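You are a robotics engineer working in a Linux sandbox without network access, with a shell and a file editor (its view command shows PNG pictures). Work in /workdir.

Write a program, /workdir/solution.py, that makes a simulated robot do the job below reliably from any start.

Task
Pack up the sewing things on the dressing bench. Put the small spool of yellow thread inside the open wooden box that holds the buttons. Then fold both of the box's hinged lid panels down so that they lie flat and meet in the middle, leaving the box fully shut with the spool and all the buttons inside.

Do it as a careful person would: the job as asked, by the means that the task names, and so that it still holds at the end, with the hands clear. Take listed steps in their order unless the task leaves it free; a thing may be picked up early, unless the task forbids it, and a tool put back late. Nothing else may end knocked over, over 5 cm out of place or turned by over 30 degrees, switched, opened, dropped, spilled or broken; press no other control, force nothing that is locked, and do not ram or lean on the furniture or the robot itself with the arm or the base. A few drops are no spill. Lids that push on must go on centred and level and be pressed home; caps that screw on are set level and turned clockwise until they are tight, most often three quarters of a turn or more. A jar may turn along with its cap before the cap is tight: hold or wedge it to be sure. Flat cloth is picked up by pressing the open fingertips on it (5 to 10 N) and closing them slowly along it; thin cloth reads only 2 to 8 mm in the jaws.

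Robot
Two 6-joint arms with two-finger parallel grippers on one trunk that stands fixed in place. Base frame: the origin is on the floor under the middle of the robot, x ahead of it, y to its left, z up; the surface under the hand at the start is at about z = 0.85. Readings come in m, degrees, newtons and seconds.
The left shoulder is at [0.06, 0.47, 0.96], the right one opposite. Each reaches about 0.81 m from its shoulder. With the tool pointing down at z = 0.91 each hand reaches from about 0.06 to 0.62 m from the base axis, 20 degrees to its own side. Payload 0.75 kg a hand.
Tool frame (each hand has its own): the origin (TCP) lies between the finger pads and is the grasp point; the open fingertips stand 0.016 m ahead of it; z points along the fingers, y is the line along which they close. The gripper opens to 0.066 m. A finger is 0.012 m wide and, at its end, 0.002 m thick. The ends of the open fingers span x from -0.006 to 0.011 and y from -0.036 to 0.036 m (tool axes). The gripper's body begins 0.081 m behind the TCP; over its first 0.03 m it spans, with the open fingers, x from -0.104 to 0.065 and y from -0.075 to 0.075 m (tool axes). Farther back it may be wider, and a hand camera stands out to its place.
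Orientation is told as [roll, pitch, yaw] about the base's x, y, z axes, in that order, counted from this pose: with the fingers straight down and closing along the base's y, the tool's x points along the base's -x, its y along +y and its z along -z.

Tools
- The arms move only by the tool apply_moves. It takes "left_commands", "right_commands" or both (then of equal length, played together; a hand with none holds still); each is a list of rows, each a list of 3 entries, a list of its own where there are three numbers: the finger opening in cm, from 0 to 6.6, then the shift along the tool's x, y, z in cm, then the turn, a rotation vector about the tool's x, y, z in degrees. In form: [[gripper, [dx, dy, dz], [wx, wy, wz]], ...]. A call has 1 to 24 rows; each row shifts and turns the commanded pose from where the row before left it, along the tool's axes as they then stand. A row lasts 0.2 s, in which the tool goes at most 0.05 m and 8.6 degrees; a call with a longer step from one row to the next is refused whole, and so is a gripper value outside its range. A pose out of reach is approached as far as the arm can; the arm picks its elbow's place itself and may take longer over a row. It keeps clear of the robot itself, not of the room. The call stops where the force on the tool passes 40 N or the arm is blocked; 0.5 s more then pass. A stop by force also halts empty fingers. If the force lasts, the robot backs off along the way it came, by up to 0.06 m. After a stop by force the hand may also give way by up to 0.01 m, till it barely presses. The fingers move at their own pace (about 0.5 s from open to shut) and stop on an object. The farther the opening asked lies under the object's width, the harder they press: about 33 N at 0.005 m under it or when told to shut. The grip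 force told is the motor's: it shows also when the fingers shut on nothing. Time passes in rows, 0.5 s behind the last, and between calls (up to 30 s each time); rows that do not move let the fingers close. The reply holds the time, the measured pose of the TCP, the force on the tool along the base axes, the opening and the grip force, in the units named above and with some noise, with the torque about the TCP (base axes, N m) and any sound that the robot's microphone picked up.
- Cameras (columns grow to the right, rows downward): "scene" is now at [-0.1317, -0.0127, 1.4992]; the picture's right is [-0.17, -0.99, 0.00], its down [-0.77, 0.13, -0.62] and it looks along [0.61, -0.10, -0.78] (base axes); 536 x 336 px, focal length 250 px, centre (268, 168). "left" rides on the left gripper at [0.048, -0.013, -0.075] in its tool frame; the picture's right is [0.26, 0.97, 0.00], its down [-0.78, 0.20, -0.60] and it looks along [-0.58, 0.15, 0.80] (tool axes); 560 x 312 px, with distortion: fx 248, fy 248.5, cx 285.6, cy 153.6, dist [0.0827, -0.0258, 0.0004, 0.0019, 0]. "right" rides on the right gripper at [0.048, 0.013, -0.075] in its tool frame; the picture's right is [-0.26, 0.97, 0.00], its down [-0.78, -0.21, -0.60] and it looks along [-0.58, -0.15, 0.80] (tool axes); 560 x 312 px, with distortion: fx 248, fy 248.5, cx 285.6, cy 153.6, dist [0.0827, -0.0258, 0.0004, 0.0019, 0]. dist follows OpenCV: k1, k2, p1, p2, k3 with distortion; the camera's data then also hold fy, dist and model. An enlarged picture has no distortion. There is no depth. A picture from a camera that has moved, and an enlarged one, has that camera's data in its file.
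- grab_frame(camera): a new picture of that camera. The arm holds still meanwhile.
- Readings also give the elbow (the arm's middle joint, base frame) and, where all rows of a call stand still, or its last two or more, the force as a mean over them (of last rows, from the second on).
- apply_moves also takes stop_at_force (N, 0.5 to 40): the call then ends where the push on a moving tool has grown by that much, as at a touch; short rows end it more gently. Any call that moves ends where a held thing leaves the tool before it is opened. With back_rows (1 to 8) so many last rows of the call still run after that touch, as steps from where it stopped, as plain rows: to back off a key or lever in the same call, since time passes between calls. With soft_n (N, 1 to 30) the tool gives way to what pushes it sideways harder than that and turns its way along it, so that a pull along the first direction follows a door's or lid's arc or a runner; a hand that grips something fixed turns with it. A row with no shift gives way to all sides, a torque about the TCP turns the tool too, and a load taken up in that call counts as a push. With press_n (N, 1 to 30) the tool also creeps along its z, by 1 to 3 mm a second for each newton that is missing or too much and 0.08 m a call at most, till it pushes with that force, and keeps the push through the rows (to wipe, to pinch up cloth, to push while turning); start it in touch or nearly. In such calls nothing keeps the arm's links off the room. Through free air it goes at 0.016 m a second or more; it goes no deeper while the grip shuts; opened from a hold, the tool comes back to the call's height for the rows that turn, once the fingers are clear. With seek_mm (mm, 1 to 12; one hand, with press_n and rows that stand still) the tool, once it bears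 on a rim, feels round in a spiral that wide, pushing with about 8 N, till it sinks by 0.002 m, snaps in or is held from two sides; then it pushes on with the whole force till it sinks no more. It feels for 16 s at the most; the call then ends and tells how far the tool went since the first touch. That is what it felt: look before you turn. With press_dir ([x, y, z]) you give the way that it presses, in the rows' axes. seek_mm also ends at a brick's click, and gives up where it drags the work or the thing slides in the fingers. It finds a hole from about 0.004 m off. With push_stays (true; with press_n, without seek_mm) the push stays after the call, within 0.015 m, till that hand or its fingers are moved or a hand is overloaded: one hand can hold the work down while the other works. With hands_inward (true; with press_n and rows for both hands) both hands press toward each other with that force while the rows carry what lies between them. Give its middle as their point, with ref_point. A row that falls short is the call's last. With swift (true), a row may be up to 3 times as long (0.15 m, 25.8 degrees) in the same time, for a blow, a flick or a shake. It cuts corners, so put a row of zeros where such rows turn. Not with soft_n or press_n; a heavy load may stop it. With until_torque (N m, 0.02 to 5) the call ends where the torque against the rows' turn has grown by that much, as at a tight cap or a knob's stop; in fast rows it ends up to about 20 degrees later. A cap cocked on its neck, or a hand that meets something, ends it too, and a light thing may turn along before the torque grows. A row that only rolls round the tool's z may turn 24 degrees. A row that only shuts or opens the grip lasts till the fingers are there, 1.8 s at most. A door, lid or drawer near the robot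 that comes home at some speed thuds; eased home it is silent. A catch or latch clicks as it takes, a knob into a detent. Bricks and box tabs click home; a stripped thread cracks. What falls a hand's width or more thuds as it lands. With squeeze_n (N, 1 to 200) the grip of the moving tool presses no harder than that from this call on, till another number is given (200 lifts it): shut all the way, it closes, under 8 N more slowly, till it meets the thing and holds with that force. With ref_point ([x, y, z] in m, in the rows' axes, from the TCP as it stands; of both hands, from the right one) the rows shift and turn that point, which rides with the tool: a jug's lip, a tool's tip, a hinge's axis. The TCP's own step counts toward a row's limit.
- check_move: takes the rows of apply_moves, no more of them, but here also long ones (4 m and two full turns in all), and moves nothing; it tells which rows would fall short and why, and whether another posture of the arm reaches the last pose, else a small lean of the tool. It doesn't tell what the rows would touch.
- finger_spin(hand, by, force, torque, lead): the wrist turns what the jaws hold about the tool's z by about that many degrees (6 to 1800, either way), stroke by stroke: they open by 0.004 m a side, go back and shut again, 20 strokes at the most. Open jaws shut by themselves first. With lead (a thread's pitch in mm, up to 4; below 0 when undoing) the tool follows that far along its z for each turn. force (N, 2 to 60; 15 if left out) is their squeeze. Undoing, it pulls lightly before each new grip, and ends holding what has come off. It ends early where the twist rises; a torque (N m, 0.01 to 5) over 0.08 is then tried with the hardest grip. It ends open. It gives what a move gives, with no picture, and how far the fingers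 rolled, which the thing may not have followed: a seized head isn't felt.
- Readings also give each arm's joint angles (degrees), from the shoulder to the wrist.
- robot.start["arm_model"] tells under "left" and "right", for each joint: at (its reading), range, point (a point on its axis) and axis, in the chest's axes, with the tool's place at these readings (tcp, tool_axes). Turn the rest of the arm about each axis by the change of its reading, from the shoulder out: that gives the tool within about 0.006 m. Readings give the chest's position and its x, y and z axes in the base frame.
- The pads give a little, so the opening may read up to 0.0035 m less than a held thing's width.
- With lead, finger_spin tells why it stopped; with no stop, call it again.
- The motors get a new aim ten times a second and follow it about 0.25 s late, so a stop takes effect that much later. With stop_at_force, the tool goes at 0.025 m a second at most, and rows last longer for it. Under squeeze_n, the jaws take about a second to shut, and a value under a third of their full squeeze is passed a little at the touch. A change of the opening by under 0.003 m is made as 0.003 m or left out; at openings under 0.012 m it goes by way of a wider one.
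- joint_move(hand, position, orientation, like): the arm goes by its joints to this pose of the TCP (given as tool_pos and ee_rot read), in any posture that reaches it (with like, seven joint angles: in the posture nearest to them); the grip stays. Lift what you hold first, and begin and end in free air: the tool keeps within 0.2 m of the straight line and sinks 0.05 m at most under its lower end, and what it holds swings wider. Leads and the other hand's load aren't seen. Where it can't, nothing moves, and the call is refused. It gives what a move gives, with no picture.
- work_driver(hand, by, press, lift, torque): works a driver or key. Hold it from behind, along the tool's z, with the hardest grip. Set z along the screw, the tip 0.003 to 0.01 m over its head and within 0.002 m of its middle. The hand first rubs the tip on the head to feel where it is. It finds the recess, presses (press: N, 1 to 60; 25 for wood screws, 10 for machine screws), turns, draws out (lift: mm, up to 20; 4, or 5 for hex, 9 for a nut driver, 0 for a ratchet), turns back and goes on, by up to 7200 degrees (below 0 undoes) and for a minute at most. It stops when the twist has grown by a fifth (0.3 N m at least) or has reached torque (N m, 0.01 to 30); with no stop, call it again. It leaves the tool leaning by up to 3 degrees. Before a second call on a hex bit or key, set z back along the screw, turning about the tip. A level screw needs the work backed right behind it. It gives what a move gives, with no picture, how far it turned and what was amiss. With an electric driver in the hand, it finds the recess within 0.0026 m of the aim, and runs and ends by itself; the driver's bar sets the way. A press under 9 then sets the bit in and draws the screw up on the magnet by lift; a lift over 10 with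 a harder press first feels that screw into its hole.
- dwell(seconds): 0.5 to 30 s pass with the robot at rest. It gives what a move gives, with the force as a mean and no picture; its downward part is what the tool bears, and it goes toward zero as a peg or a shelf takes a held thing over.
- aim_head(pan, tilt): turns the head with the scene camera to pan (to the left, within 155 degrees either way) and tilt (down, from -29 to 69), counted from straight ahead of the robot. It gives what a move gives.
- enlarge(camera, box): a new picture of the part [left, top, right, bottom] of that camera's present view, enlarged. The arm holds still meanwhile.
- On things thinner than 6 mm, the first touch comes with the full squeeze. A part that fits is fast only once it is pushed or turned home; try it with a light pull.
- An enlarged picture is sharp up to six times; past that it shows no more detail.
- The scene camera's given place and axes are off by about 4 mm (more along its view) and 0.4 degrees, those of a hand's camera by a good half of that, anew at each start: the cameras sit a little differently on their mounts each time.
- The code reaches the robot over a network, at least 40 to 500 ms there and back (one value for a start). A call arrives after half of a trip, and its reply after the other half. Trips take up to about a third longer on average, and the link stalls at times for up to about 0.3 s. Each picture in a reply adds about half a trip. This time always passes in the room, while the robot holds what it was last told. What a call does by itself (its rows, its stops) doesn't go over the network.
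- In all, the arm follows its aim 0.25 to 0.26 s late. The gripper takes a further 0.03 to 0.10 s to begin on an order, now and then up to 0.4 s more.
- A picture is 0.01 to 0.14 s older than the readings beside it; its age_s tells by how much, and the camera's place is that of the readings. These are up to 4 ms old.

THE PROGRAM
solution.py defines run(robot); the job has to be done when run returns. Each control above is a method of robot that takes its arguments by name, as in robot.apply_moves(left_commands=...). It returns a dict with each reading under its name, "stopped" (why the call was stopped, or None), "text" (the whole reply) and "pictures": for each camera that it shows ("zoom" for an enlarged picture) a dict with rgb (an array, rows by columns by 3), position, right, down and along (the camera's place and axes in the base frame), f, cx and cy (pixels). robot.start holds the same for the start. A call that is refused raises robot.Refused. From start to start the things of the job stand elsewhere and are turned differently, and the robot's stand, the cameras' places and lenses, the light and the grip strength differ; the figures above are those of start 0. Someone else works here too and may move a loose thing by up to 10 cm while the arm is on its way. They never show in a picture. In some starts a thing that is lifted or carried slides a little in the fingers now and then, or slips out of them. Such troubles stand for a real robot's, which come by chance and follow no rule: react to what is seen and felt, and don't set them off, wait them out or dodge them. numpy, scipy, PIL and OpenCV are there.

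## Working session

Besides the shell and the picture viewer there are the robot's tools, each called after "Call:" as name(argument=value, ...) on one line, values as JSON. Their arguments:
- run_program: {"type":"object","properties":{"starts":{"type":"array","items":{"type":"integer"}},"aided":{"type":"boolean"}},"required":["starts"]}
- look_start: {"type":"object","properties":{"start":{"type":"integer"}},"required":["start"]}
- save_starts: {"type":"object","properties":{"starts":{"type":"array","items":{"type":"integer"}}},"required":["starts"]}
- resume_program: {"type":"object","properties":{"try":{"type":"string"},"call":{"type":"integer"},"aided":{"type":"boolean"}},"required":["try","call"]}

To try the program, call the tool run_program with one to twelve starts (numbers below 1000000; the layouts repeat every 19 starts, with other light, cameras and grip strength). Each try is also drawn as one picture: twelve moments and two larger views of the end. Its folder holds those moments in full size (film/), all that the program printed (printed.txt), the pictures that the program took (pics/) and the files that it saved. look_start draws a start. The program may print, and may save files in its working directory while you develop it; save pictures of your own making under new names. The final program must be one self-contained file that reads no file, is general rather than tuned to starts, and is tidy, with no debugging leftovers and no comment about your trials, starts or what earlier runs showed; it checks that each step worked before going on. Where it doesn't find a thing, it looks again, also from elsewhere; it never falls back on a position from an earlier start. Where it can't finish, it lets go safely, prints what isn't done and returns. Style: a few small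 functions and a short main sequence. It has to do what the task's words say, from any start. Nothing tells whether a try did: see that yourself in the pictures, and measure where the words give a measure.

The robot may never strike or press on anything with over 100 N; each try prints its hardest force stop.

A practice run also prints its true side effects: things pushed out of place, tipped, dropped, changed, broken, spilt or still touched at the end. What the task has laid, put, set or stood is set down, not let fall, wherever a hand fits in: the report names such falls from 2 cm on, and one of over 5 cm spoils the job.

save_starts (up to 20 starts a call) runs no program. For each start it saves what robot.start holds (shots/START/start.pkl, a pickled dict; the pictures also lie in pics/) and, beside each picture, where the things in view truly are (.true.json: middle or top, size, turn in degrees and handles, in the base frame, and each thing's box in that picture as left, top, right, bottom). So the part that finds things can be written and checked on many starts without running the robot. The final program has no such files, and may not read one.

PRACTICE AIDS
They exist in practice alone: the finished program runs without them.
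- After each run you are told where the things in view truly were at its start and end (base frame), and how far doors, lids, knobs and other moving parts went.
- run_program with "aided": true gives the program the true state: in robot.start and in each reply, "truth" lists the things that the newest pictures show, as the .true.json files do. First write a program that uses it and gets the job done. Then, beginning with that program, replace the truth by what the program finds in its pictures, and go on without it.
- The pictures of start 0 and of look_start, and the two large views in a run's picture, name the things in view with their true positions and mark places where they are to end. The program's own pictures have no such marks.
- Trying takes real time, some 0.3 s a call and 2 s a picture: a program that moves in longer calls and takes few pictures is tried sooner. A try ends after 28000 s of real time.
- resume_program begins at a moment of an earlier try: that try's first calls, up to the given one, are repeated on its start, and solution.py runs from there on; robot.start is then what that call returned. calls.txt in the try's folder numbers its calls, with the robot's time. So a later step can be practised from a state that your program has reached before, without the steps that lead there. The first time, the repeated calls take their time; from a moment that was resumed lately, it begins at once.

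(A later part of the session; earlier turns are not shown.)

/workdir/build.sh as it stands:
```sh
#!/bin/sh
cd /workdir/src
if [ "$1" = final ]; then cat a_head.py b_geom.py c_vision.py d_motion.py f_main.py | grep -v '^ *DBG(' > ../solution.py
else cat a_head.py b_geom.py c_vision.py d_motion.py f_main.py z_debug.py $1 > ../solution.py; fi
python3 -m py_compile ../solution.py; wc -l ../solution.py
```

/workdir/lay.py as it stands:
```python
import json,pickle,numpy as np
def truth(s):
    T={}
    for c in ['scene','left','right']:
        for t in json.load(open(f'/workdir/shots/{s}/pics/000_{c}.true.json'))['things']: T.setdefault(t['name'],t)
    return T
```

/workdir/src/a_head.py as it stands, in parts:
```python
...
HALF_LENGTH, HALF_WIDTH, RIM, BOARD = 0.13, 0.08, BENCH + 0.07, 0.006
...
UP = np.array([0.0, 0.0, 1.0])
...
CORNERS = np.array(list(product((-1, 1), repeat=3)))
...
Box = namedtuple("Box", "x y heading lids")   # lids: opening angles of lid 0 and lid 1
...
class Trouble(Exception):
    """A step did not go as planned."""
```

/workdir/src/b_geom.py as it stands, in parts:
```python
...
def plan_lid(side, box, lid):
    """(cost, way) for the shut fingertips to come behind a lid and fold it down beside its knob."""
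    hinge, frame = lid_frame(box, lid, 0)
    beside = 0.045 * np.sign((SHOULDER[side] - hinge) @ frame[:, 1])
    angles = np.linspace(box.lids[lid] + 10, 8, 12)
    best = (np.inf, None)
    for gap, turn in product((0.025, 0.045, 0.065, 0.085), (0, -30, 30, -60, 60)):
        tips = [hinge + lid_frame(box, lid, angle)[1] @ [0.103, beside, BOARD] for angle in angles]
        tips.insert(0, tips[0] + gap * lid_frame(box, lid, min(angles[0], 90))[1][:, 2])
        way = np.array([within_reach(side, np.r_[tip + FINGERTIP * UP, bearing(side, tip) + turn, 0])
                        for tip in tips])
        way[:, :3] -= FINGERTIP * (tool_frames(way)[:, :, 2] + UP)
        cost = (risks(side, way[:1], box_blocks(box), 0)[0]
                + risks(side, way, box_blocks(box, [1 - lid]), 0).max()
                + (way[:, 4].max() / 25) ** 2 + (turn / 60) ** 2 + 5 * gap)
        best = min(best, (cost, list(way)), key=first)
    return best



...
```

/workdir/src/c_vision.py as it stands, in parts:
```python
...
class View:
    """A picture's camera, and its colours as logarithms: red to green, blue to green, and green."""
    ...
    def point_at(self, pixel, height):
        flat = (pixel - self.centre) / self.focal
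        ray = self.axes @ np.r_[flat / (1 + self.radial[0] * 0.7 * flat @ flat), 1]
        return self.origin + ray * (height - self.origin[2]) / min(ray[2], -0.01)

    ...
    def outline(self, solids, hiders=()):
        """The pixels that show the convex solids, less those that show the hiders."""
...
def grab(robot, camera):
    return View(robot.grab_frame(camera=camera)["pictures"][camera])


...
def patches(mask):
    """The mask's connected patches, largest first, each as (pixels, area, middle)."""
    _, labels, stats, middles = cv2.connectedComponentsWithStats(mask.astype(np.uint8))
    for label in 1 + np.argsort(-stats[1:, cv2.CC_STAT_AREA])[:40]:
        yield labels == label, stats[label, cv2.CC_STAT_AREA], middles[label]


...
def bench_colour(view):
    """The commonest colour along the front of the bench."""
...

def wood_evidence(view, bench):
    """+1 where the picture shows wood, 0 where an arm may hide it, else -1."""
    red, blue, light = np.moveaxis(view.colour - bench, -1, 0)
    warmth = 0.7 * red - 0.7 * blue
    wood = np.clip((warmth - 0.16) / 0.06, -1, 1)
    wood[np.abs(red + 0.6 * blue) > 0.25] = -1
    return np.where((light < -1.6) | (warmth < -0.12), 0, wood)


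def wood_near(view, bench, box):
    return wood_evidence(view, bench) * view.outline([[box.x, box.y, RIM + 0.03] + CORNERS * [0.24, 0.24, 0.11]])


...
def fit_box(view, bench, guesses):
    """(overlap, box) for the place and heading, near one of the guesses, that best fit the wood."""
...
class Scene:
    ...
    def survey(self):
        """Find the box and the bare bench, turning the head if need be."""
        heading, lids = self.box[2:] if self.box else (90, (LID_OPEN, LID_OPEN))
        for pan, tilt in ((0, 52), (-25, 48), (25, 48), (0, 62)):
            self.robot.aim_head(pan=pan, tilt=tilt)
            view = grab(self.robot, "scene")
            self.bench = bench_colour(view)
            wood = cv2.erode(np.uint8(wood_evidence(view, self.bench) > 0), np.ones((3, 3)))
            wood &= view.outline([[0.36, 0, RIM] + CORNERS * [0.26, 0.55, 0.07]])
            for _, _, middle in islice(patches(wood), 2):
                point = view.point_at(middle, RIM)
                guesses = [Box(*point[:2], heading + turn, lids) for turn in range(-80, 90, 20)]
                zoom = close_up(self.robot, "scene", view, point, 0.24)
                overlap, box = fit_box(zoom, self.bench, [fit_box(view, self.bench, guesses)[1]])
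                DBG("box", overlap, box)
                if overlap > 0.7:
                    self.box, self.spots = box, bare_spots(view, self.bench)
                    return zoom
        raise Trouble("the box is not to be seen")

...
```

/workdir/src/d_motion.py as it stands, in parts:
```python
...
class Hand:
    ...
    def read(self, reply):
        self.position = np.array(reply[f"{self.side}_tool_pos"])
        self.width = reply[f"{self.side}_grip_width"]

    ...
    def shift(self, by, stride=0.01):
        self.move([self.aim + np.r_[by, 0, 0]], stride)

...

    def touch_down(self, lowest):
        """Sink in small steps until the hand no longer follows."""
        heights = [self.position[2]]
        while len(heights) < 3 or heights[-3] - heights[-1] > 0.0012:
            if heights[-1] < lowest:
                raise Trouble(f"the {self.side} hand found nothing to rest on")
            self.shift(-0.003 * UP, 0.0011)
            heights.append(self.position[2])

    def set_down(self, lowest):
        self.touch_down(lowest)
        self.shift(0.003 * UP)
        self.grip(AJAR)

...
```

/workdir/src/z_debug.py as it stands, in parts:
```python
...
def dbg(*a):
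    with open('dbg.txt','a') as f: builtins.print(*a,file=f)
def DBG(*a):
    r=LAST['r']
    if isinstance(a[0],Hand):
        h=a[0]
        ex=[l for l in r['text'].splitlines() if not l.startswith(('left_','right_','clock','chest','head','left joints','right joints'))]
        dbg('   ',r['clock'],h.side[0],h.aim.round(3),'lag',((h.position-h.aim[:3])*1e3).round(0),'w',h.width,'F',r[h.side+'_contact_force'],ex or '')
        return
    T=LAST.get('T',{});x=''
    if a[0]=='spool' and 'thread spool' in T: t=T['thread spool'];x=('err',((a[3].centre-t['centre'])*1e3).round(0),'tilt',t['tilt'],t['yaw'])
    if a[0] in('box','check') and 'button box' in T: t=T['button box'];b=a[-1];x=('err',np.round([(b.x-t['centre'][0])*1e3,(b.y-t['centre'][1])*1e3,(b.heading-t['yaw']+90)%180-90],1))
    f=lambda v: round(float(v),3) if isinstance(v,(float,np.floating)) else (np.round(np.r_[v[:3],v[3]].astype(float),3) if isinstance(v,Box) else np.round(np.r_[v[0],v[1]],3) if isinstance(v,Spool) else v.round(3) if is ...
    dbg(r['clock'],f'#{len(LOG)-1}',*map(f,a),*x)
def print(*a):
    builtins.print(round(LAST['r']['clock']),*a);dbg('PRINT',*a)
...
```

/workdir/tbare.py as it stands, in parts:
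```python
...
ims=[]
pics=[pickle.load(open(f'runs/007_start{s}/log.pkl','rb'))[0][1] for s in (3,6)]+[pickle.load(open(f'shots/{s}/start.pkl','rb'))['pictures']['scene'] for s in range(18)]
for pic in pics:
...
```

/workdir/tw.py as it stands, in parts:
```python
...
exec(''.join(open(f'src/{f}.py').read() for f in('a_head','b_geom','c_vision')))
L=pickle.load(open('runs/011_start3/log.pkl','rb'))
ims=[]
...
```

View /workdir/pics/a.png

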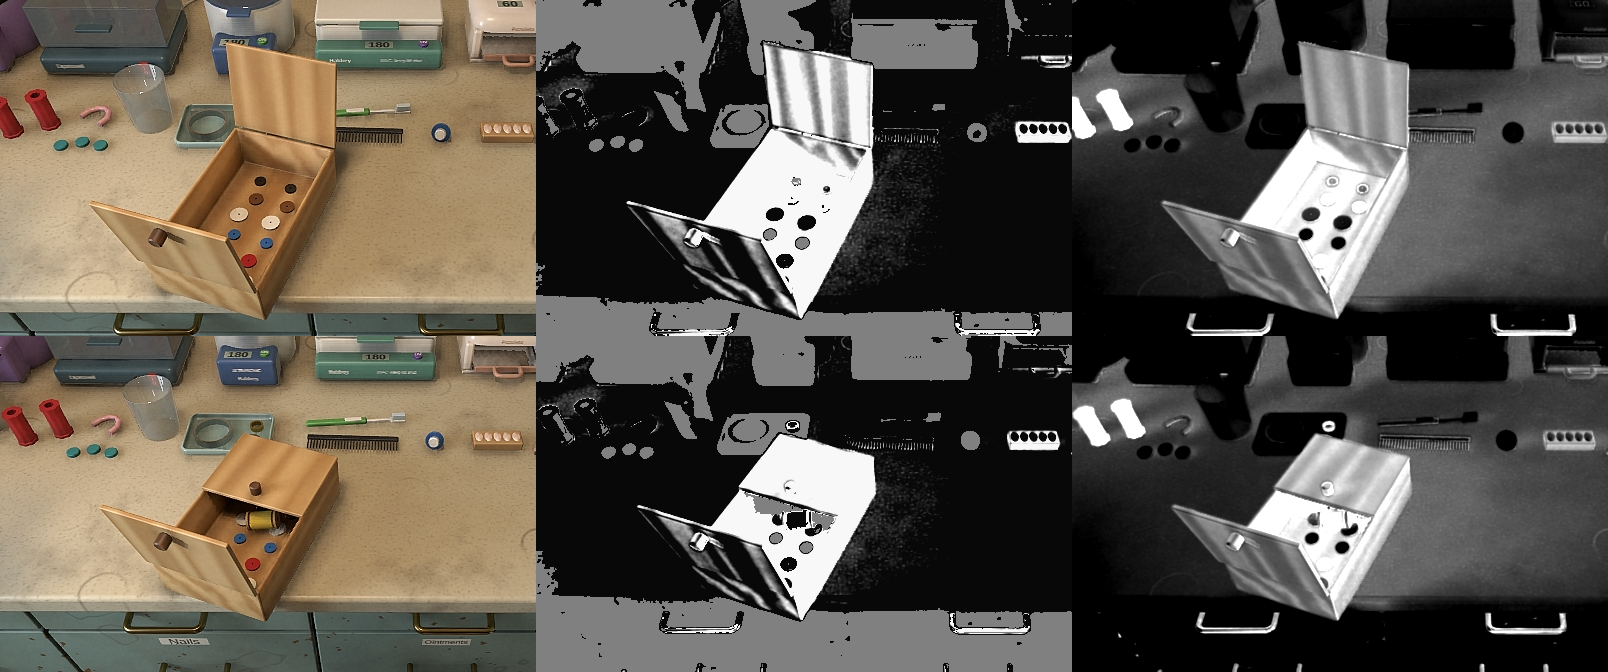

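```bash
cd /workdir && cat > tg.py <<'EOF'
import sys,time,pickle,glob
exec(''.join(open(f'src/{f}.py').read() for f in('a_head','b_geom','c_vision')))
L=pickle.load(open(f'runs/{sys.argv[1]}/log.pkl','rb'))
ims=[cv2.resize(L[int(i)][1]['rgb'][...,::-1],(560,312)) for i in sys.argv[2:]]
while len(ims)%3: ims.append(ims[0]*0)
cv2.imwrite('pics/a.png',np.vstack([np.hstack(ims[i:i+3]) for i in range(0,len(ims),3)]))
EOF
python3 tg.py 011_start3 7 8 12 14 22 24; cat runs/011_start3/calls.txt | sed -n '20,30p' | cut -c1-200
```

```text
20 31.6 s apply_moves
21 32.6 s apply_moves
22 32.8 s grab_frame
23 34.1 s apply_moves
24 36.1 s apply_moves
25 37.9 s apply_moves
26 39.6 s apply_moves
27 42.8 s apply_moves
28 44.0 s aim_head
29 44.3 s grab_frame
30 44.6 s enlarge
```

View /workdir/pics/a.png

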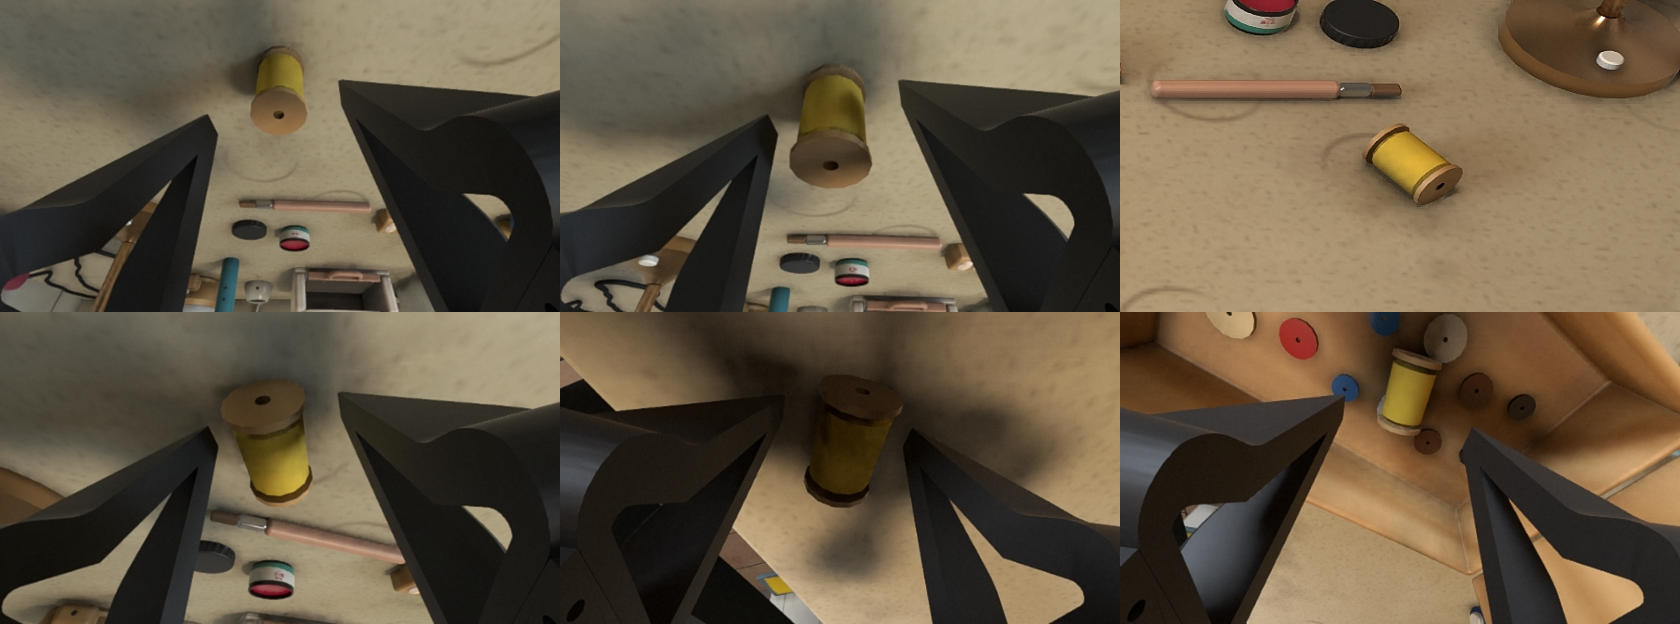

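```bash
cd /workdir && python3 - <<'EOF'
p='/workdir/src/c_vision.py';s=open(p).read()
a=s.index("def wood_evidence");b=s.index("def wood_near")
s=s[:a]+'''def wood_evidence(view, bench):
    """+1 where the picture is warmer than the bench and its surroundings, 0 where an arm may be, else -1."""
    red, blue, light = np.moveaxis(view.colour - bench, -1, 0)
    warmth = 0.7 * red - 0.7 * blue
    clipped = np.clip(warmth, 0, 0.22)
    contrast = clipped - cv2.GaussianBlur(clipped, (0, 0), view.focal[0] / 60)
    wood = np.where(warmth < -0.12, 0, np.clip((clipped - 0.135 + 1.5 * contrast) / 0.05, -1, 1))
    wood[np.abs(red + 0.6 * blue) > 0.25] = -1
    return np.where(light < -1.6, 0, wood)


'''+s[b:]
s=s.replace("                if overlap > 0.7:\n                    self.box,","                if overlap > 0.55:\n                    self.box,")
open(p,'w').write(s)
p='/workdir/src/d_motion.py';s=open(p).read()
a=s.index("    def touch_down");b=s.index("    def set_down")
s=s[:a]+'''    def touch_down(self, lowest):
        """Sink in slow steps until the hand stays behind by more than the joints' friction explains."""
        heights = [self.position[2]]
        while len(heights) < 3 or heights[-3] - heights[-1] > 0.004 or heights[-1] - self.aim[2] < 0.011:
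            if heights[-1] < lowest:
                raise Trouble(f"the {self.side} hand found nothing to rest on")
            self.shift(-0.003 * UP, 0.0016)
            heights.append(self.position[2])

'''+s[b:]
open(p,'w').write(s)
p='/workdir/src/b_geom.py';s=open(p).read()
s=s.replace("np.linspace(box.lids[lid] + 10, 8, 12)","np.linspace(box.lids[lid] + 10, 14, 12)")
open(p,'w').write(s)
EOF
cat > tvis.py <<'EOF'
import sys,time,pickle
exec(''.join(open(f'src/{f}.py').read() for f in('a_head','b_geom','c_vision')))
from lay import truth
np.set_printoptions(precision=1,suppress=True,linewidth=200)
E=[]
for s in range(57):
    pic=pickle.load(open(f'shots/{s}/start.pkl','rb'))['pictures']['scene'];T=truth(s);t0=time.time()
    view=View(pic);bc=bench_colour(view)
    wood = cv2.erode(np.uint8(wood_evidence(view, bc) > 0), np.ones((3, 3)))
    wood &= view.outline([[0.36, 0, RIM] + CORNERS * [0.26, 0.55, 0.07]])
    p=view.point_at(next(patches(wood))[2],RIM)
    o,box=fit_box(view,bc,[Box(p[0],p[1],h,(100,100)) for h in range(10,180,20)])
    b=T['button box'];e=[(box.x-b['centre'][0])*1e3,(box.y-b['centre'][1])*1e3,(box.heading-b['yaw']+90)%180-90];E.append(e+[o])
    if o<0.8 or max(abs(e[0]),abs(e[1]))>12 or abs(e[2])>2.5: print(s,round(o,2),np.array(e))
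E=np.array(E);print(E.mean(0),E.std(0),np.abs(E).max(0),E[:,3].min())
L=pickle.load(open('runs/011_start3/log.pkl','rb'))
for i,lids in ((0,(100,100)),(25,(100,100)),(28,(100,0))):
    bench=bench_colour(View(L[i][1]));v=View(L[i+1][1]);b=L[i+1][2]['button box']
    o,box=fit_box(v,bench,[Box(b['centre'][0]+.01,b['centre'][1],b['yaw']+4,lids)]);print(o,np.array([(box.x-b['centre'][0])*1e3,(box.y-b['centre'][1])*1e3,(box.heading-b['yaw']+90)%180-90]))
EOF
python3 tvis.py; python3 tw.py
```

```text
3 0.66 [-0.9 -1.7 -0.2]
7 0.78 [-1.7 -4.5  0. ]
20 0.86 [14.7  0.6  0.5]
27 0.79 [-5.5 -4.2  1.1]
37 0.79 [ 2.7  2.2 -1.2]
44 0.79 [-2.5 -8.4 -1. ]
[ 0.7 -1.7  0.1  0.8] [4.6 3.8 0.7 0. ] [14.7 11.4  2.1  0.9] 0.6553532988314967
0.7409666785045513 [0.  0.  1.4]
0.7327396329253411 [0.  0.  1.4]
0.6982638388875552 [1. 1. 1.]
[ 0.13156563 -0.24580714  5.0195704 ]
[ 0.13168606 -0.24680883  5.025732  ]
```

```bash
cd /workdir && sed -i 's/if overlap > 0.55:/if overlap > 0.5:/' src/c_vision.py && ./build.sh && cat > show.sh <<'EOF'
#!/bin/sh
# usage: show.sh RUNNO
for d in /workdir/runs/$1_start*; do echo "== $d"; grep -v '^   ' $d/dbg.txt | tr -s ' ' | cut -c1-${2:-130}; grep heard $d/dbg.txt | tr -s ' '| cut -c1-170; done
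EOF
chmod +x show.sh
```

```text
795 ../solution.py
```

Call:
run_program(starts=[0,1,2,4,8,10], aided=true)

```text
start 0: the program ran to its end; ended at 124 s after 97 calls; force stops 0; side effects: none; picture: runs/012_start0/film.png
truly, at the start (base frame, m): thread spool middle [0.481, -0.364, 0.872], turned 120.0 degrees; button box middle [0.36, -0.033, 0.885], turned 83.0 degrees; button box left lid middle [0.341, -0.176, 0.984], turned to 100.0 degrees (shut 0.0, open 100.0); button box right lid middle [0.379, 0.11, 0.984], turned to 100.0 degrees (shut 0.0, open 100.0); coat button middle [0.342, 0.06, 0.858], turned -97.0 degrees; coat button middle [0.347, 0.023, 0.858], turned -97.0 degrees; coat button middle [0.333, -0.011, 0.858], turned -97.0 degrees; coat button middle [0.391, 0.054, 0.858], turned -97.0 degrees; coat button middle [0.397, 0.017, 0.858], turned -97.0 degrees; coat button middle [0.338, -0.048, 0.858], turned -97.0 degrees; coat button middle [0.382, -0.018, 0.858], turned -97.0 degrees; coat button middle [0.323, -0.083, 0.858], turned -97.0 degrees; coat button middle [0.387, -0.055, 0.858], turned -97.0 degrees; coat button middle [0.329, -0.12, 0.858], turned -97.0 degrees; coat button middle [0.373, -0.089, 0.858], turned -97.0 degrees; coat button middle [0.378, -0.126, 0.858], turned -97.0 degrees
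truly, at the end (base frame, m): thread spool middle [0.37, -0.03, 0.88], turned 131.0 degrees; button box middle [0.36, -0.033, 0.885], turned 83.0 degrees; button box left lid middle [0.352, -0.097, 0.924], turned to -0.0 degrees (shut 0.0, open 100.0); button box right lid middle [0.368, 0.031, 0.924], turned to -0.0 degrees (shut 0.0, open 100.0); make-up mirror glass middle [0.595, -0.65, 1.035], turned to 0.0 degrees (shut 0.0, open 40.0); gel brush middle [0.545, -0.448, 0.855], turned -90.0 degrees; cleaning tablet middle [0.54, 0.409, 0.853], turned 180.0 degrees; small heated roller middle [0.575, 0.5, 0.88], turned 180.0 degrees; cleaning tablet middle [0.548, 0.377, 0.853], turned 180.0 degrees; cleaning tablet middle [0.54, 0.345, 0.853], turned 180.0 degrees; small heated roller middle [0.595, 0.445, 0.88], turned 180.0 degrees; press-on nail middle [0.57, -0.347, 0.867], turned -90.0 degrees; press-on nail middle [0.57, -0.331, 0.867], turned -90.0 degrees; press-on nail middle [0.57, -0.315, 0.867], turned -90.0 degrees; press-on nail stand middle [0.57, -0.315, 0.858], turned -90.0 degrees; press-on nail middle [0.57, -0.299, 0.867], turned -90.0 degrees
truly, parts that move: button box left lid turns from 0 (shut) to 100 (open) degrees: 100 at the start, -0 to 100 on the way, -0 at the end; button box right lid turns from 0 (shut) to 100 (open) degrees: 100 at the start, -0 to 100 on the way, -0 at the end; make-up mirror glass turns from 0 (shut) to 40 (open) degrees: 0 at the start, 0 to 0 on the way, 0 at the end; teeth drawer slides from 0 (shut) to 380 (open) mm: 0 at the start, 0 to 0 on the way, 0 at the end
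123 Done: the spool is in the box and both lids are shut.

start 1: the program ran to its end; ended at 113 s after 85 calls; force stops 0; side effects: none; picture: runs/012_start1/film.png
truly, at the start (base frame, m): thread spool middle [0.292, -0.172, 0.872], turned -114.0 degrees; button box middle [0.309, 0.059, 0.885], turned 101.0 degrees; button box left lid middle [0.338, -0.083, 0.984], turned to 100.0 degrees (shut 0.0, open 100.0); button box right lid middle [0.281, 0.201, 0.984], turned to 100.0 degrees (shut 0.0, open 100.0); coat button middle [0.311, 0.151, 0.858], turned -79.0 degrees; coat button middle [0.262, 0.141, 0.858], turned -79.0 degrees; coat button middle [0.307, -0.033, 0.858], turned -79.0 degrees; coat button middle [0.328, 0.118, 0.858], turned -79.0 degrees; coat button middle [0.279, 0.108, 0.858], turned -79.0 degrees; coat button middle [0.29, 0.0, 0.858], turned -79.0 degrees; coat button middle [0.356, -0.023, 0.858], turned -79.0 degrees; coat button middle [0.325, 0.08, 0.858], turned -79.0 degrees; coat button middle [0.339, 0.01, 0.858], turned -79.0 degrees; coat button middle [0.293, 0.037, 0.858], turned -79.0 degrees; coat button middle [0.342, 0.047, 0.858], turned -79.0 degrees; brooch middle [0.513, 0.158, 0.858], turned 180.0 degrees
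truly, at the end (base frame, m): button box middle [0.305, 0.058, 0.885], turned 103.0 degrees; button box left lid middle [0.319, -0.006, 0.924], turned to -0.0 degrees (shut 0.0, open 100.0); button box right lid middle [0.291, 0.121, 0.924], turned to -0.0 degrees (shut 0.0, open 100.0); make-up mirror glass middle [0.545, -0.6, 1.035], turned to 0.0 degrees (shut 0.0, open 40.0); cleaning tablet middle [0.49, 0.459, 0.853], turned 180.0 degrees; cleaning tablet middle [0.498, 0.427, 0.853], turned 180.0 degrees; gel brush middle [0.495, -0.398, 0.855], turned -90.0 degrees; cleaning tablet middle [0.49, 0.395, 0.853], turned 180.0 degrees; small heated roller middle [0.525, 0.55, 0.88], turned 180.0 degrees; small heated roller middle [0.545, 0.495, 0.88], turned 180.0 degrees; lit make-up mirror middle [0.545, -0.6, 0.943], turned -100.0 degrees; nail gel pot lid middle [0.565, -0.465, 0.854], turned 180.0 degrees; soaking beaker middle [0.555, 0.325, 0.893], turned 180.0 degrees; press-on nail middle [0.52, -0.297, 0.867], turned -90.0 degrees; press-on nail middle [0.52, -0.281, 0.867], turned -90.0 degrees; mouth guard middle [0.568, 0.418, 0.855], turned -120.0 degrees
truly, parts that move: button box left lid turns from 0 (shut) to 100 (open) degrees: 100 at the start, -0 to 100 on the way, -0 at the end; button box right lid turns from 0 (shut) to 100 (open) degrees: 100 at the start, -0 to 100 on the way, -0 at the end; make-up mirror glass turns from 0 (shut) to 40 (open) degrees: 0 at the start, 0 to 0 on the way, 0 at the end; teeth drawer slides from 0 (shut) to 380 (open) mm: 0 at the start, 0 to 0 on the way, 0 at the end
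113 Done: the spool is in the box and both lids are shut.

start 2: the program ran to its end; ended at 115 s after 85 calls; force stops 0; side effects: none; picture: runs/012_start2/film.png
truly, at the start (base frame, m): thread spool middle [0.256, -0.277, 0.872], turned -106.0 degrees; button box middle [0.376, -0.059, 0.885], turned 95.0 degrees; button box left lid middle [0.388, -0.203, 0.984], turned to 100.0 degrees (shut 0.0, open 100.0); button box right lid middle [0.364, 0.085, 0.984], turned to 100.0 degrees (shut 0.0, open 100.0); coat button middle [0.339, 0.028, 0.858], turned -85.0 degrees; coat button middle [0.352, -0.007, 0.858], turned -85.0 degrees; coat button middle [0.364, -0.15, 0.858], turned -85.0 degrees; coat button middle [0.388, 0.032, 0.858], turned -85.0 degrees; coat button middle [0.345, -0.044, 0.858], turned -85.0 degrees; coat button middle [0.351, -0.115, 0.858], turned -85.0 degrees; coat button middle [0.401, -0.003, 0.858], turned -85.0 degrees; coat button middle [0.413, -0.146, 0.858], turned -85.0 degrees; coat button middle [0.394, -0.039, 0.858], turned -85.0 degrees; coat button middle [0.358, -0.079, 0.858], turned -85.0 degrees; coat button middle [0.4, -0.111, 0.858], turned -85.0 degrees; coat button middle [0.407, -0.074, 0.858], turned -85.0 degrees
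truly, at the end (base frame, m): thread spool middle [0.378, -0.054, 0.878], turned -156.0 degrees; button box middle [0.376, -0.059, 0.885], turned 95.0 degrees; button box left lid middle [0.382, -0.124, 0.924], turned to -0.0 degrees (shut 0.0, open 100.0); button box right lid middle [0.371, 0.006, 0.924], turned to -0.0 degrees (shut 0.0, open 100.0); make-up mirror glass middle [0.545, -0.6, 1.035], turned to 0.0 degrees (shut 0.0, open 40.0); cleaning tablet middle [0.49, 0.459, 0.853], turned -180.0 degrees; gel brush middle [0.495, -0.398, 0.855], turned -90.0 degrees; cleaning tablet middle [0.498, 0.427, 0.853], turned -180.0 degrees; cleaning tablet middle [0.49, 0.395, 0.853], turned -180.0 degrees; small heated roller middle [0.525, 0.55, 0.88], turned 180.0 degrees; small heated roller middle [0.545, 0.495, 0.88], turned 180.0 degrees; lit make-up mirror middle [0.545, -0.6, 0.943], turned -100.0 degrees; nail gel pot lid middle [0.565, -0.465, 0.854], turned -180.0 degrees; press-on nail middle [0.52, -0.297, 0.867], turned -90.0 degrees; soaking beaker middle [0.555, 0.325, 0.893], turned -180.0 degrees; press-on nail middle [0.52, -0.281, 0.867], turned -90.0 degrees
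truly, parts that move: button box left lid turns from 0 (shut) to 100 (open) degrees: 100 at the start, -0 to 100 on the way, -0 at the end; button box right lid turns from 0 (shut) to 100 (open) degrees: 100 at the start, -0 to 100 on the way, -0 at the end; make-up mirror glass turns from 0 (shut) to 40 (open) degrees: 0 at the start, 0 to 0 on the way, 0 at the end; teeth drawer slides from 0 (shut) to 380 (open) mm: 0 at the start, 0 to 0 on the way, 0 at the end
114 Done: the spool is in the box and both lids are shut.

start 4: the program ran to its end; ended at 109 s after 80 calls; force stops 0; side effects: none; picture: runs/012_start4/film.png
truly, at the start (base frame, m): thread spool middle [0.303, -0.313, 0.872], turned 106.0 degrees; button box middle [0.304, -0.098, 0.885], turned 98.0 degrees; button box left lid middle [0.323, -0.241, 0.984], turned to 100.0 degrees (shut 0.0, open 100.0); button box right lid middle [0.285, 0.045, 0.984], turned to 100.0 degrees (shut 0.0, open 100.0); coat button middle [0.296, -0.19, 0.858], turned -82.0 degrees; coat button middle [0.345, -0.183, 0.858], turned -82.0 degrees; coat button middle [0.281, -0.155, 0.858], turned -82.0 degrees; coat button middle [0.331, -0.149, 0.858], turned -82.0 degrees; small heated roller middle [0.525, 0.5, 0.88], turned 180.0 degrees; cleaning tablet middle [0.49, 0.409, 0.853], turned -180.0 degrees; coat button middle [0.287, -0.118, 0.858], turned -82.0 degrees; small heated roller middle [0.545, 0.445, 0.88], turned 180.0 degrees; cleaning tablet middle [0.498, 0.377, 0.853], turned -180.0 degrees; coat button middle [0.336, -0.112, 0.858], turned -83.0 degrees; cleaning tablet middle [0.49, 0.345, 0.853], turned -180.0 degrees; coat button middle [0.272, -0.084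, 0.858], turned -82.0 degrees
truly, at the end (base frame, m): button box middle [0.304, -0.098, 0.885], turned 97.0 degrees; button box left lid middle [0.312, -0.162, 0.924], turned to -0.0 degrees (shut 0.0, open 100.0); button box right lid middle [0.296, -0.033, 0.924], turned to -0.0 degrees (shut 0.0, open 100.0); make-up mirror glass middle [0.545, -0.65, 1.035], turned to 0.0 degrees (shut 0.0, open 40.0); small heated roller middle [0.525, 0.5, 0.88], turned 180.0 degrees; gel brush middle [0.495, -0.448, 0.855], turned -90.0 degrees; cleaning tablet middle [0.49, 0.409, 0.853], turned -180.0 degrees; small heated roller middle [0.545, 0.445, 0.88], turned 180.0 degrees; cleaning tablet middle [0.498, 0.377, 0.853], turned -180.0 degrees; cleaning tablet middle [0.49, 0.345, 0.853], turned -180.0 degrees; press-on nail middle [0.52, -0.347, 0.867], turned -90.0 degrees; press-on nail middle [0.52, -0.331, 0.867], turned -90.0 degrees; press-on nail middle [0.52, -0.315, 0.867], turned -90.0 degrees; press-on nail stand middle [0.52, -0.315, 0.858], turned -90.0 degrees; press-on nail middle [0.52, -0.299, 0.867], turned -90.0 degrees; nail gel pot lid middle [0.565, -0.515, 0.854], turned -180.0 degrees
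truly, parts that move: button box left lid turns from 0 (shut) to 100 (open) degrees: 100 at the start, -0 to 100 on the way, -0 at the end; button box right lid turns from 0 (shut) to 100 (open) degrees: 100 at the start, -0 to 100 on the way, -0 at the end; make-up mirror glass turns from 0 (shut) to 40 (open) degrees: 0 at the start, 0 to 0 on the way, 0 at the end; teeth drawer slides from 0 (shut) to 380 (open) mm: 0 at the start, 0 to 0 on the way, 0 at the end
109 Done: the spool is in the box and both lids are shut.

start 8: the program ran to its end; ended at 182 s after 123 calls; force stops 0; side effects: none; picture: runs/012_start8/film.png
truly, at the start (base frame, m): thread spool middle [0.297, -0.17, 0.872], turned 56.0 degrees; button box middle [0.334, 0.05, 0.885], turned -114.0 degrees; button box left lid middle [0.393, 0.182, 0.984], turned to 100.0 degrees (shut 0.0, open 100.0); button box right lid middle [0.275, -0.082, 0.984], turned to 100.0 degrees (shut 0.0, open 100.0); coat button middle [0.314, 0.079, 0.858], turned 66.0 degrees; coat button middle [0.338, 0.107, 0.858], turned 66.0 degrees; coat button middle [0.343, 0.144, 0.858], turned 66.0 degrees; coat button middle [0.279, -0.024, 0.858], turned 66.0 degrees; coat button middle [0.325, -0.045, 0.858], turned 66.0 degrees; coat button middle [0.308, 0.042, 0.858], turned 66.0 degrees; coat button middle [0.285, 0.013, 0.858], turned 66.0 degrees; coat button middle [0.36, 0.058, 0.858], turned 66.0 degrees; coat button middle [0.33, -0.008, 0.858], turned 66.0 degrees; coat button middle [0.389, 0.124, 0.858], turned 66.0 degrees; coat button middle [0.383, 0.087, 0.858], turned 66.0 degrees; coat button middle [0.354, 0.021, 0.858], turned 66.0 degrees
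truly, at the end (base frame, m): button box middle [0.334, 0.05, 0.885], turned -114.0 degrees; button box left lid middle [0.361, 0.109, 0.924], turned to -0.0 degrees (shut 0.0, open 100.0); button box right lid middle [0.308, -0.009, 0.924], turned to -0.0 degrees (shut 0.0, open 100.0); make-up mirror glass middle [0.545, -0.65, 1.035], turned to 0.0 degrees (shut 0.0, open 40.0); gel brush middle [0.495, -0.448, 0.855], turned -90.0 degrees; small heated roller middle [0.525, 0.5, 0.88], turned 180.0 degrees; cleaning tablet middle [0.49, 0.409, 0.853], turned 180.0 degrees; cleaning tablet middle [0.498, 0.377, 0.853], turned 180.0 degrees; small heated roller middle [0.545, 0.445, 0.88], turned 180.0 degrees; cleaning tablet middle [0.49, 0.345, 0.853], turned 180.0 degrees; press-on nail middle [0.52, -0.347, 0.867], turned -90.0 degrees; press-on nail middle [0.52, -0.331, 0.867], turned -90.0 degrees; press-on nail middle [0.52, -0.315, 0.867], turned -90.0 degrees; press-on nail stand middle [0.52, -0.315, 0.858], turned -90.0 degrees; press-on nail middle [0.52, -0.299, 0.867], turned -90.0 degrees; nail gel pot lid middle [0.565, -0.515, 0.854], turned 180.0 degrees
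truly, parts that move: button box left lid turns from 0 (shut) to 100 (open) degrees: 100 at the start, -0 to 100 on the way, -0 at the end; button box right lid turns from 0 (shut) to 100 (open) degrees: 100 at the start, -0 to 100 on the way, -0 at the end; make-up mirror glass turns from 0 (shut) to 40 (open) degrees: 0 at the start, 0 to 0 on the way, 0 at the end; teeth drawer slides from 0 (shut) to 380 (open) mm: 0 at the start, 0 to 0 on the way, 0 at the end
181 Done: the spool is in the box and both lids are shut.

start 10: the program ran to its end; ended at 124 s after 95 calls; force stops 0; side effects: none; picture: runs/012_start10/film.png
truly, at the start (base frame, m): thread spool middle [0.366, -0.348, 0.872], turned -22.0 degrees; button box middle [0.342, -0.115, 0.885], turned 69.0 degrees; button box left lid middle [0.289, -0.25, 0.984], turned to 100.0 degrees (shut 0.0, open 100.0); button box right lid middle [0.395, 0.019, 0.984], turned to 100.0 degrees (shut 0.0, open 100.0); coat button middle [0.29, -0.192, 0.858], turned -111.0 degrees; coat button middle [0.341, -0.173, 0.858], turned -111.0 degrees; gel brush middle [0.495, -0.448, 0.855], turned -90.0 degrees; press-on nail middle [0.52, -0.347, 0.867], turned -90.0 degrees; press-on nail middle [0.52, -0.331, 0.867], turned -90.0 degrees; press-on nail middle [0.52, -0.315, 0.867], turned -90.0 degrees; press-on nail middle [0.52, -0.299, 0.867], turned -90.0 degrees; small heated roller middle [0.525, 0.5, 0.88], turned 180.0 degrees; press-on nail middle [0.52, -0.283, 0.867], turned -90.0 degrees; press-on nail stand middle [0.52, -0.315, 0.858], turned -90.0 degrees; cleaning tablet middle [0.49, 0.409, 0.853], turned 180.0 degrees; coat button middle [0.363, -0.143,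 0.858], turned -111.0 degrees
truly, at the end (base frame, m): thread spool middle [0.36, -0.12, 0.88], turned -33.0 degrees; button box middle [0.342, -0.115, 0.885], turned 69.0 degrees; button box left lid middle [0.318, -0.175, 0.924], turned to -0.0 degrees (shut 0.0, open 100.0); button box right lid middle [0.366, -0.054, 0.924], turned to -0.0 degrees (shut 0.0, open 100.0); make-up mirror glass middle [0.545, -0.65, 1.035], turned to 0.0 degrees (shut 0.0, open 40.0); gel brush middle [0.495, -0.448, 0.855], turned -90.0 degrees; small heated roller middle [0.525, 0.5, 0.88], turned 180.0 degrees; cleaning tablet middle [0.49, 0.409, 0.853], turned 180.0 degrees; small heated roller middle [0.545, 0.445, 0.88], turned 180.0 degrees; cleaning tablet middle [0.498, 0.377, 0.853], turned 180.0 degrees; cleaning tablet middle [0.49, 0.345, 0.853], turned 180.0 degrees; press-on nail middle [0.52, -0.347, 0.867], turned -90.0 degrees; press-on nail middle [0.52, -0.331, 0.867], turned -90.0 degrees; press-on nail middle [0.52, -0.315, 0.867], turned -90.0 degrees; press-on nail stand middle [0.52, -0.315, 0.858], turned -90.0 degrees; press-on nail middle [0.52, -0.299, 0.867], turned -90.0 degrees
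truly, parts that move: button box left lid turns from 0 (shut) to 100 (open) degrees: 100 at the start, -0 to 100 on the way, -0 at the end; button box right lid turns from 0 (shut) to 100 (open) degrees: 100 at the start, -0 to 100 on the way, -0 at the end; make-up mirror glass turns from 0 (shut) to 40 (open) degrees: 0 at the start, 0 to 0 on the way, 0 at the end; teeth drawer slides from 0 (shut) to 380 (open) mm: 0 at the start, 0 to 0 on the way, 0 at the end
10 Starting over: the spool is not where it was seen.
123 Done: the spool is in the box and both lids are shut.
```

```bash
cd /workdir && ./show.sh 012 | grep -v ' box \| lid left\| lid right' | cut -c1-150
```

```text
== /workdir/runs/012_start0
7.0 #3 spool scene 0.941 [ 0.49 -0.359 0.873 0. 0. 1. ] err [9. 5. 1.] tilt 0 120.0
7.0 #3 plan right [ 0.49 -0.359 0.881 14.475 0. ] [ 0.367 -0.029 0.887 25.196 0. ]
14.1 #4 spool right 0.899 [ 0.486 -0.364 0.869 0. 0. 1. ] err [ 5. -0. -3.] tilt 0 120.0
16.8 #5 spool right 0.92 [ 0.483 -0.363 0.875 0. 0. 1. ] err [2. 1. 3.] tilt 0 120.0
29.5 #6 check 0.826 0.824 [ 0.367 -0.03 82.875 100. 100. ] err [ 6.9 3.5 -0.1]
47.9 #6 set down [0.005 0.003 0.003]
50.3 #8 spool right 0.674 [0.594 0.108 0.858 0.873 0.487 0. ] err [224. 138. -22.] tilt 9 131.0
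57.1 #12 spool scene 0.903 [ 0.381 -0.025 0.877 0. 0. 1. ] err [11. 5. -3.] tilt 9 131.0
65.0 #15 check 0.836 0.832 [ 0.364 -0.03 83.5 100. 100. ] err [4.1 3.5 0.5]
84.8 #15 lid down -0.002
97.0 #18 check 0.872 0.867 [ 0.365 -0.03 83.375 0. 100. ] err [5.2 3.1 0.4]
116.8 #18 lid down -0.001
123.4 #20 raised 0.848 0.874
== /workdir/runs/012_start1
6.9 #3 spool scene 0.954 [ 0.286 -0.175 0.874 0. 0. 1. ] err [-6. -3. 2.] tilt 0 -114.0
6.9 #3 plan right [ 0.286 -0.175 0.882 37.486 26. ] [ 0.288 0.124 0.888 84.028 26. ]
15.0 #4 spool right 0.955 [ 0.29 -0.177 0.874 0. 0. 1. ] err [-2. -5. 2.] tilt 0 -114.0
19.0 #5 spool right 0.964 [ 0.292 -0.178 0.875 0. 0. 1. ] err [-0. -6. 3.] tilt 0 -114.0
29.1 #6 check 0.828 0.821 [ 0.306 0.054 103.125 100. 100. ] err [-3.1 -5.5 2.1]
42.9 #6 set down [0.002 0.001 0.006]
45.0 #7 spool right 0.898 [0.283 0.124 0.883 0. 0. 1. ] err [ 0. -5. 3.] tilt 8 -57.0
56.9 #10 check 0.861 0.856 [ 0.302 0.053 103.875 100. 100. ] err [-3.4 -4.8 0.9]
76.0 #10 lid down -0.003
87.8 #13 check 0.859 0.854 [ 0.301 0.053 102.125 0. 100. ] err [-4.4 -5.1 -0.9]
106.0 #13 lid down 0.001
113.1 #15 raised 0.882 0.91
 105.0 r [ 0.264 0.013 0.934 67.134 0. ] lag [ 1. -2. 9.] w 0.0 F [2.7, 3.4, 10.4] ['heard: thud']
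== /workdir/runs/012_start10
3.5 #3 spool scene 0.966 [ 0.376 -0.353 0.873 0. 0. 1. ] err [10. -5. 1.] tilt 0 -22.0
3.5 #3 plan right [ 0.376 -0.353 0.881 35.303 18. ] [ 0.365 -0.086 0.887 66.539 18. ]
PRINT Starting over: the spool is not where it was seen.
14.9 #8 spool scene 0.958 [ 0.319 -0.413 0.875 0. 0. 1. ] err [ 9. -4. 3.] tilt 0 -23.0
14.9 #8 plan right [ 0.319 -0.413 0.883 12.438 0. ] [ 0.352 -0.119 0.889 5.212 0. ]
21.4 #9 spool right 0.889 [ 0.312 -0.404 0.875 0. 0. 1. ] err [2. 5. 3.] tilt 0 -23.0
23.4 #10 spool right 0.928 [ 0.309 -0.405 0.878 0. 0. 1. ] err [-1. 4. 6.] tilt 0 -23.0
38.3 #11 check 0.867 0.866 [ 0.353 -0.12 68.25 100. 100. ] err [11.1 -5.2 -0.8]
48.9 #11 set down [0.003 0.002 0.009]
51.2 #12 spool right 0.23 [ 0.37 -0.107 0.877 0. 0. 1. ] err [15. 15. -4.] tilt 15 -33.0
57.0 #16 spool scene 0.813 [ 0.371 -0.126 0.875 0. 0. 1. ] err [16. -4. -6.] tilt 15 -33.0
65.7 #19 check 0.871 0.87 [ 0.352 -0.119 68.875 100. 100. ] err [10. -4.4 -0.1]
85.0 #19 lid down 0.001
97.4 #22 check 0.895 0.893 [ 0.353 -0.119 68.5 0. 100. ] err [10.6 -4.3 -0.5]
117.0 #22 lid down 0.002
123.2 #24 raised 0.881 0.903
== /workdir/runs/012_start2
7.0 #3 spool scene 0.95 [ 0.251 -0.275 0.876 0. 0. 1. ] err [-5. 2. 4.] tilt 0 -106.0
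7.0 #3 plan right [ 0.251 -0.275 0.884 90.572 0. ] [ 0.375 -0.056 0.89 37.696 0. ]
17.2 #4 spool right 0.888 [ 0.257 -0.275 0.878 0. 0. 1. ] err [1. 2. 6.] tilt 0 -106.0
19.6 #5 spool right 0.944 [ 0.258 -0.275 0.872 0. 0. 1. ] err [2. 2. 0.] tilt 0 -106.0
29.0 #6 check 0.837 0.835 [ 0.374 -0.057 94.25 100. 100. ] err [-1.8 1.7 -0.8]
43.3 #6 set down [ 0.001 0.001 -0.008]
45.8 #7 spool right 0.876 [ 0.378 -0.057 0.884 0. 0. 1. ] err [-0. -3. 6.] tilt 0 -156.0
58.0 #10 check 0.842 0.841 [ 0.376 -0.056 94.5 100. 100. ] err [-0.3 2.7 -0.5]
76.8 #10 lid down -0.0
89.3 #13 check 0.87 0.868 [ 0.376 -0.057 94.375 0. 100. ] err [ 0.2 2. -0.6]
107.9 #13 lid down 0.002
114.5 #15 raised 0.855 0.879
 75.7 l [ 0.326 -0.026 0.934 -61.793 8. ] lag [ 1. -0. 8.] w 0.0 F [6.8, -11.9, 10.2] ['heard: thud']
== /workdir/runs/012_start4
4.0 #3 spool scene 0.955 [ 0.3 -0.317 0.872 0. 0. 1. ] err [-3. -4. 0.] tilt 0 106.0
4.0 #3 plan right [ 0.3 -0.317 0.88 62.59 35. ] [ 0.291 -0.028 0.886 92.411 35. ]
11.8 #4 spool right 0.964 [ 0.302 -0.314 0.874 0. 0. 1. ] err [-1. -1. 2.] tilt 0 106.0
13.7 #5 spool right 0.962 [ 0.303 -0.314 0.872 0. 0. 1. ] err [ 0. -1. 0.] tilt 0 106.0
25.7 #6 check 0.827 0.826 [ 0.302 -0.1 97.625 100. 100. ] err [-2. -2.3 -0.4]
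40.1 #6 set down [0.004 0.005 0.001]
42.5 #7 spool right 0.888 [ 0.292 -0.015 0.875 0. 0. 1. ] err [-1. 5. -5.] tilt 9 128.0
54.9 #10 check 0.874 0.873 [ 0.3 -0.1 98.375 100. 100. ] err [-3.6 -1.6 1.4]
72.6 #10 lid down 0.005
84.5 #13 check 0.928 0.925 [ 0.301 -0.101 97.125 0. 100. ] err [-2.8 -2.7 0.1]
102.9 #13 lid down -0.0
108.8 #15 raised 0.881 0.905
 66.7 l [ 0.252 -0.072 0.951 -70.512 10. ] lag [ 2. 1. -5.] w 0.0 F [7.8, -21.4, 13.8] ['heard: thud']
== /workdir/runs/012_start8
7.7 #3 spool scene 0.952 [ 0.299 -0.17 0.874 0. 0. 1. ] err [2. 0. 2.] tilt 0 56.0
7.7 #3 plan right [ 0.299 -0.17 0.882 81.43 35. ] [ 0.41 -0.22 0.882 65.538 35. ]
20.3 #4 spool right 0.959 [ 0.293 -0.175 0.871 0. 0. 1. ] err [-4. -5. -1.] tilt 0 56.0
24.4 #5 spool right 0.957 [ 0.294 -0.173 0.872 0. 0. 1. ] err [-3. -3. 0.] tilt 0 56.0
30.8 #6 check 0.865 0.862 [ 0.34 0.045 66.5 100. 100. ] err [ 5.6 -5. 0.5]
49.2 #6 set down [ 0.006 0.005 -0.005]
51.8 #7 spool right 0.946 [ 0.415 -0.218 0.871 0. 0. 1. ] err [-6. -4. -1.] tilt 0 32.0
57.4 #11 spool scene 0.966 [ 0.423 -0.215 0.872 0. 0. 1. ] err [ 2. -1. 0.] tilt 0 32.0
57.4 #11 plan right [ 0.423 -0.215 0.88 35.134 10. ] [ 0.325 0.014 0.886 1.269 10. ]
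69.3 #12 spool right 0.932 [ 0.416 -0.222 0.879 0. 0. 1. ] err [-5. -8. 7.] tilt 0 32.0
72.4 #13 spool right 0.957 [ 0.417 -0.22 0.875 0. 0. 1. ] err [-4. -6. 3.] tilt 0 32.0
84.8 #14 check 0.844 0.839 [ 0.34 0.045 66.25 100. 100. ] err [ 5.8 -4.6 0.2]
98.2 #14 set down [ 0.002 -0. -0. ]
100.8 #15 spool right 0.916 [0.328 0.012 0.881 0. 0. 1. ] err [-1. -7. 3.] tilt 0 -1.0
114.3 #18 check 0.859 0.855 [ 0.339 0.047 66.375 100. 100. ] err [ 4.7 -2.5 0.4]
136.9 #18 lid down -0.001
150.2 #21 check 0.86 0.86 [ 0.339 0.048 66.375 0. 100. ] err [ 5.3 -2.4 0.4]
172.8 #21 lid down -0.001
180.6 #23 raised 0.923 0.944
 134.5 l [ 0.312 0.095 0.934 -56.146 0. ] lag [ 1. -2. 7.] w 0.0 F [4.3, -5.0, 11.2] ['heard: thud']
```

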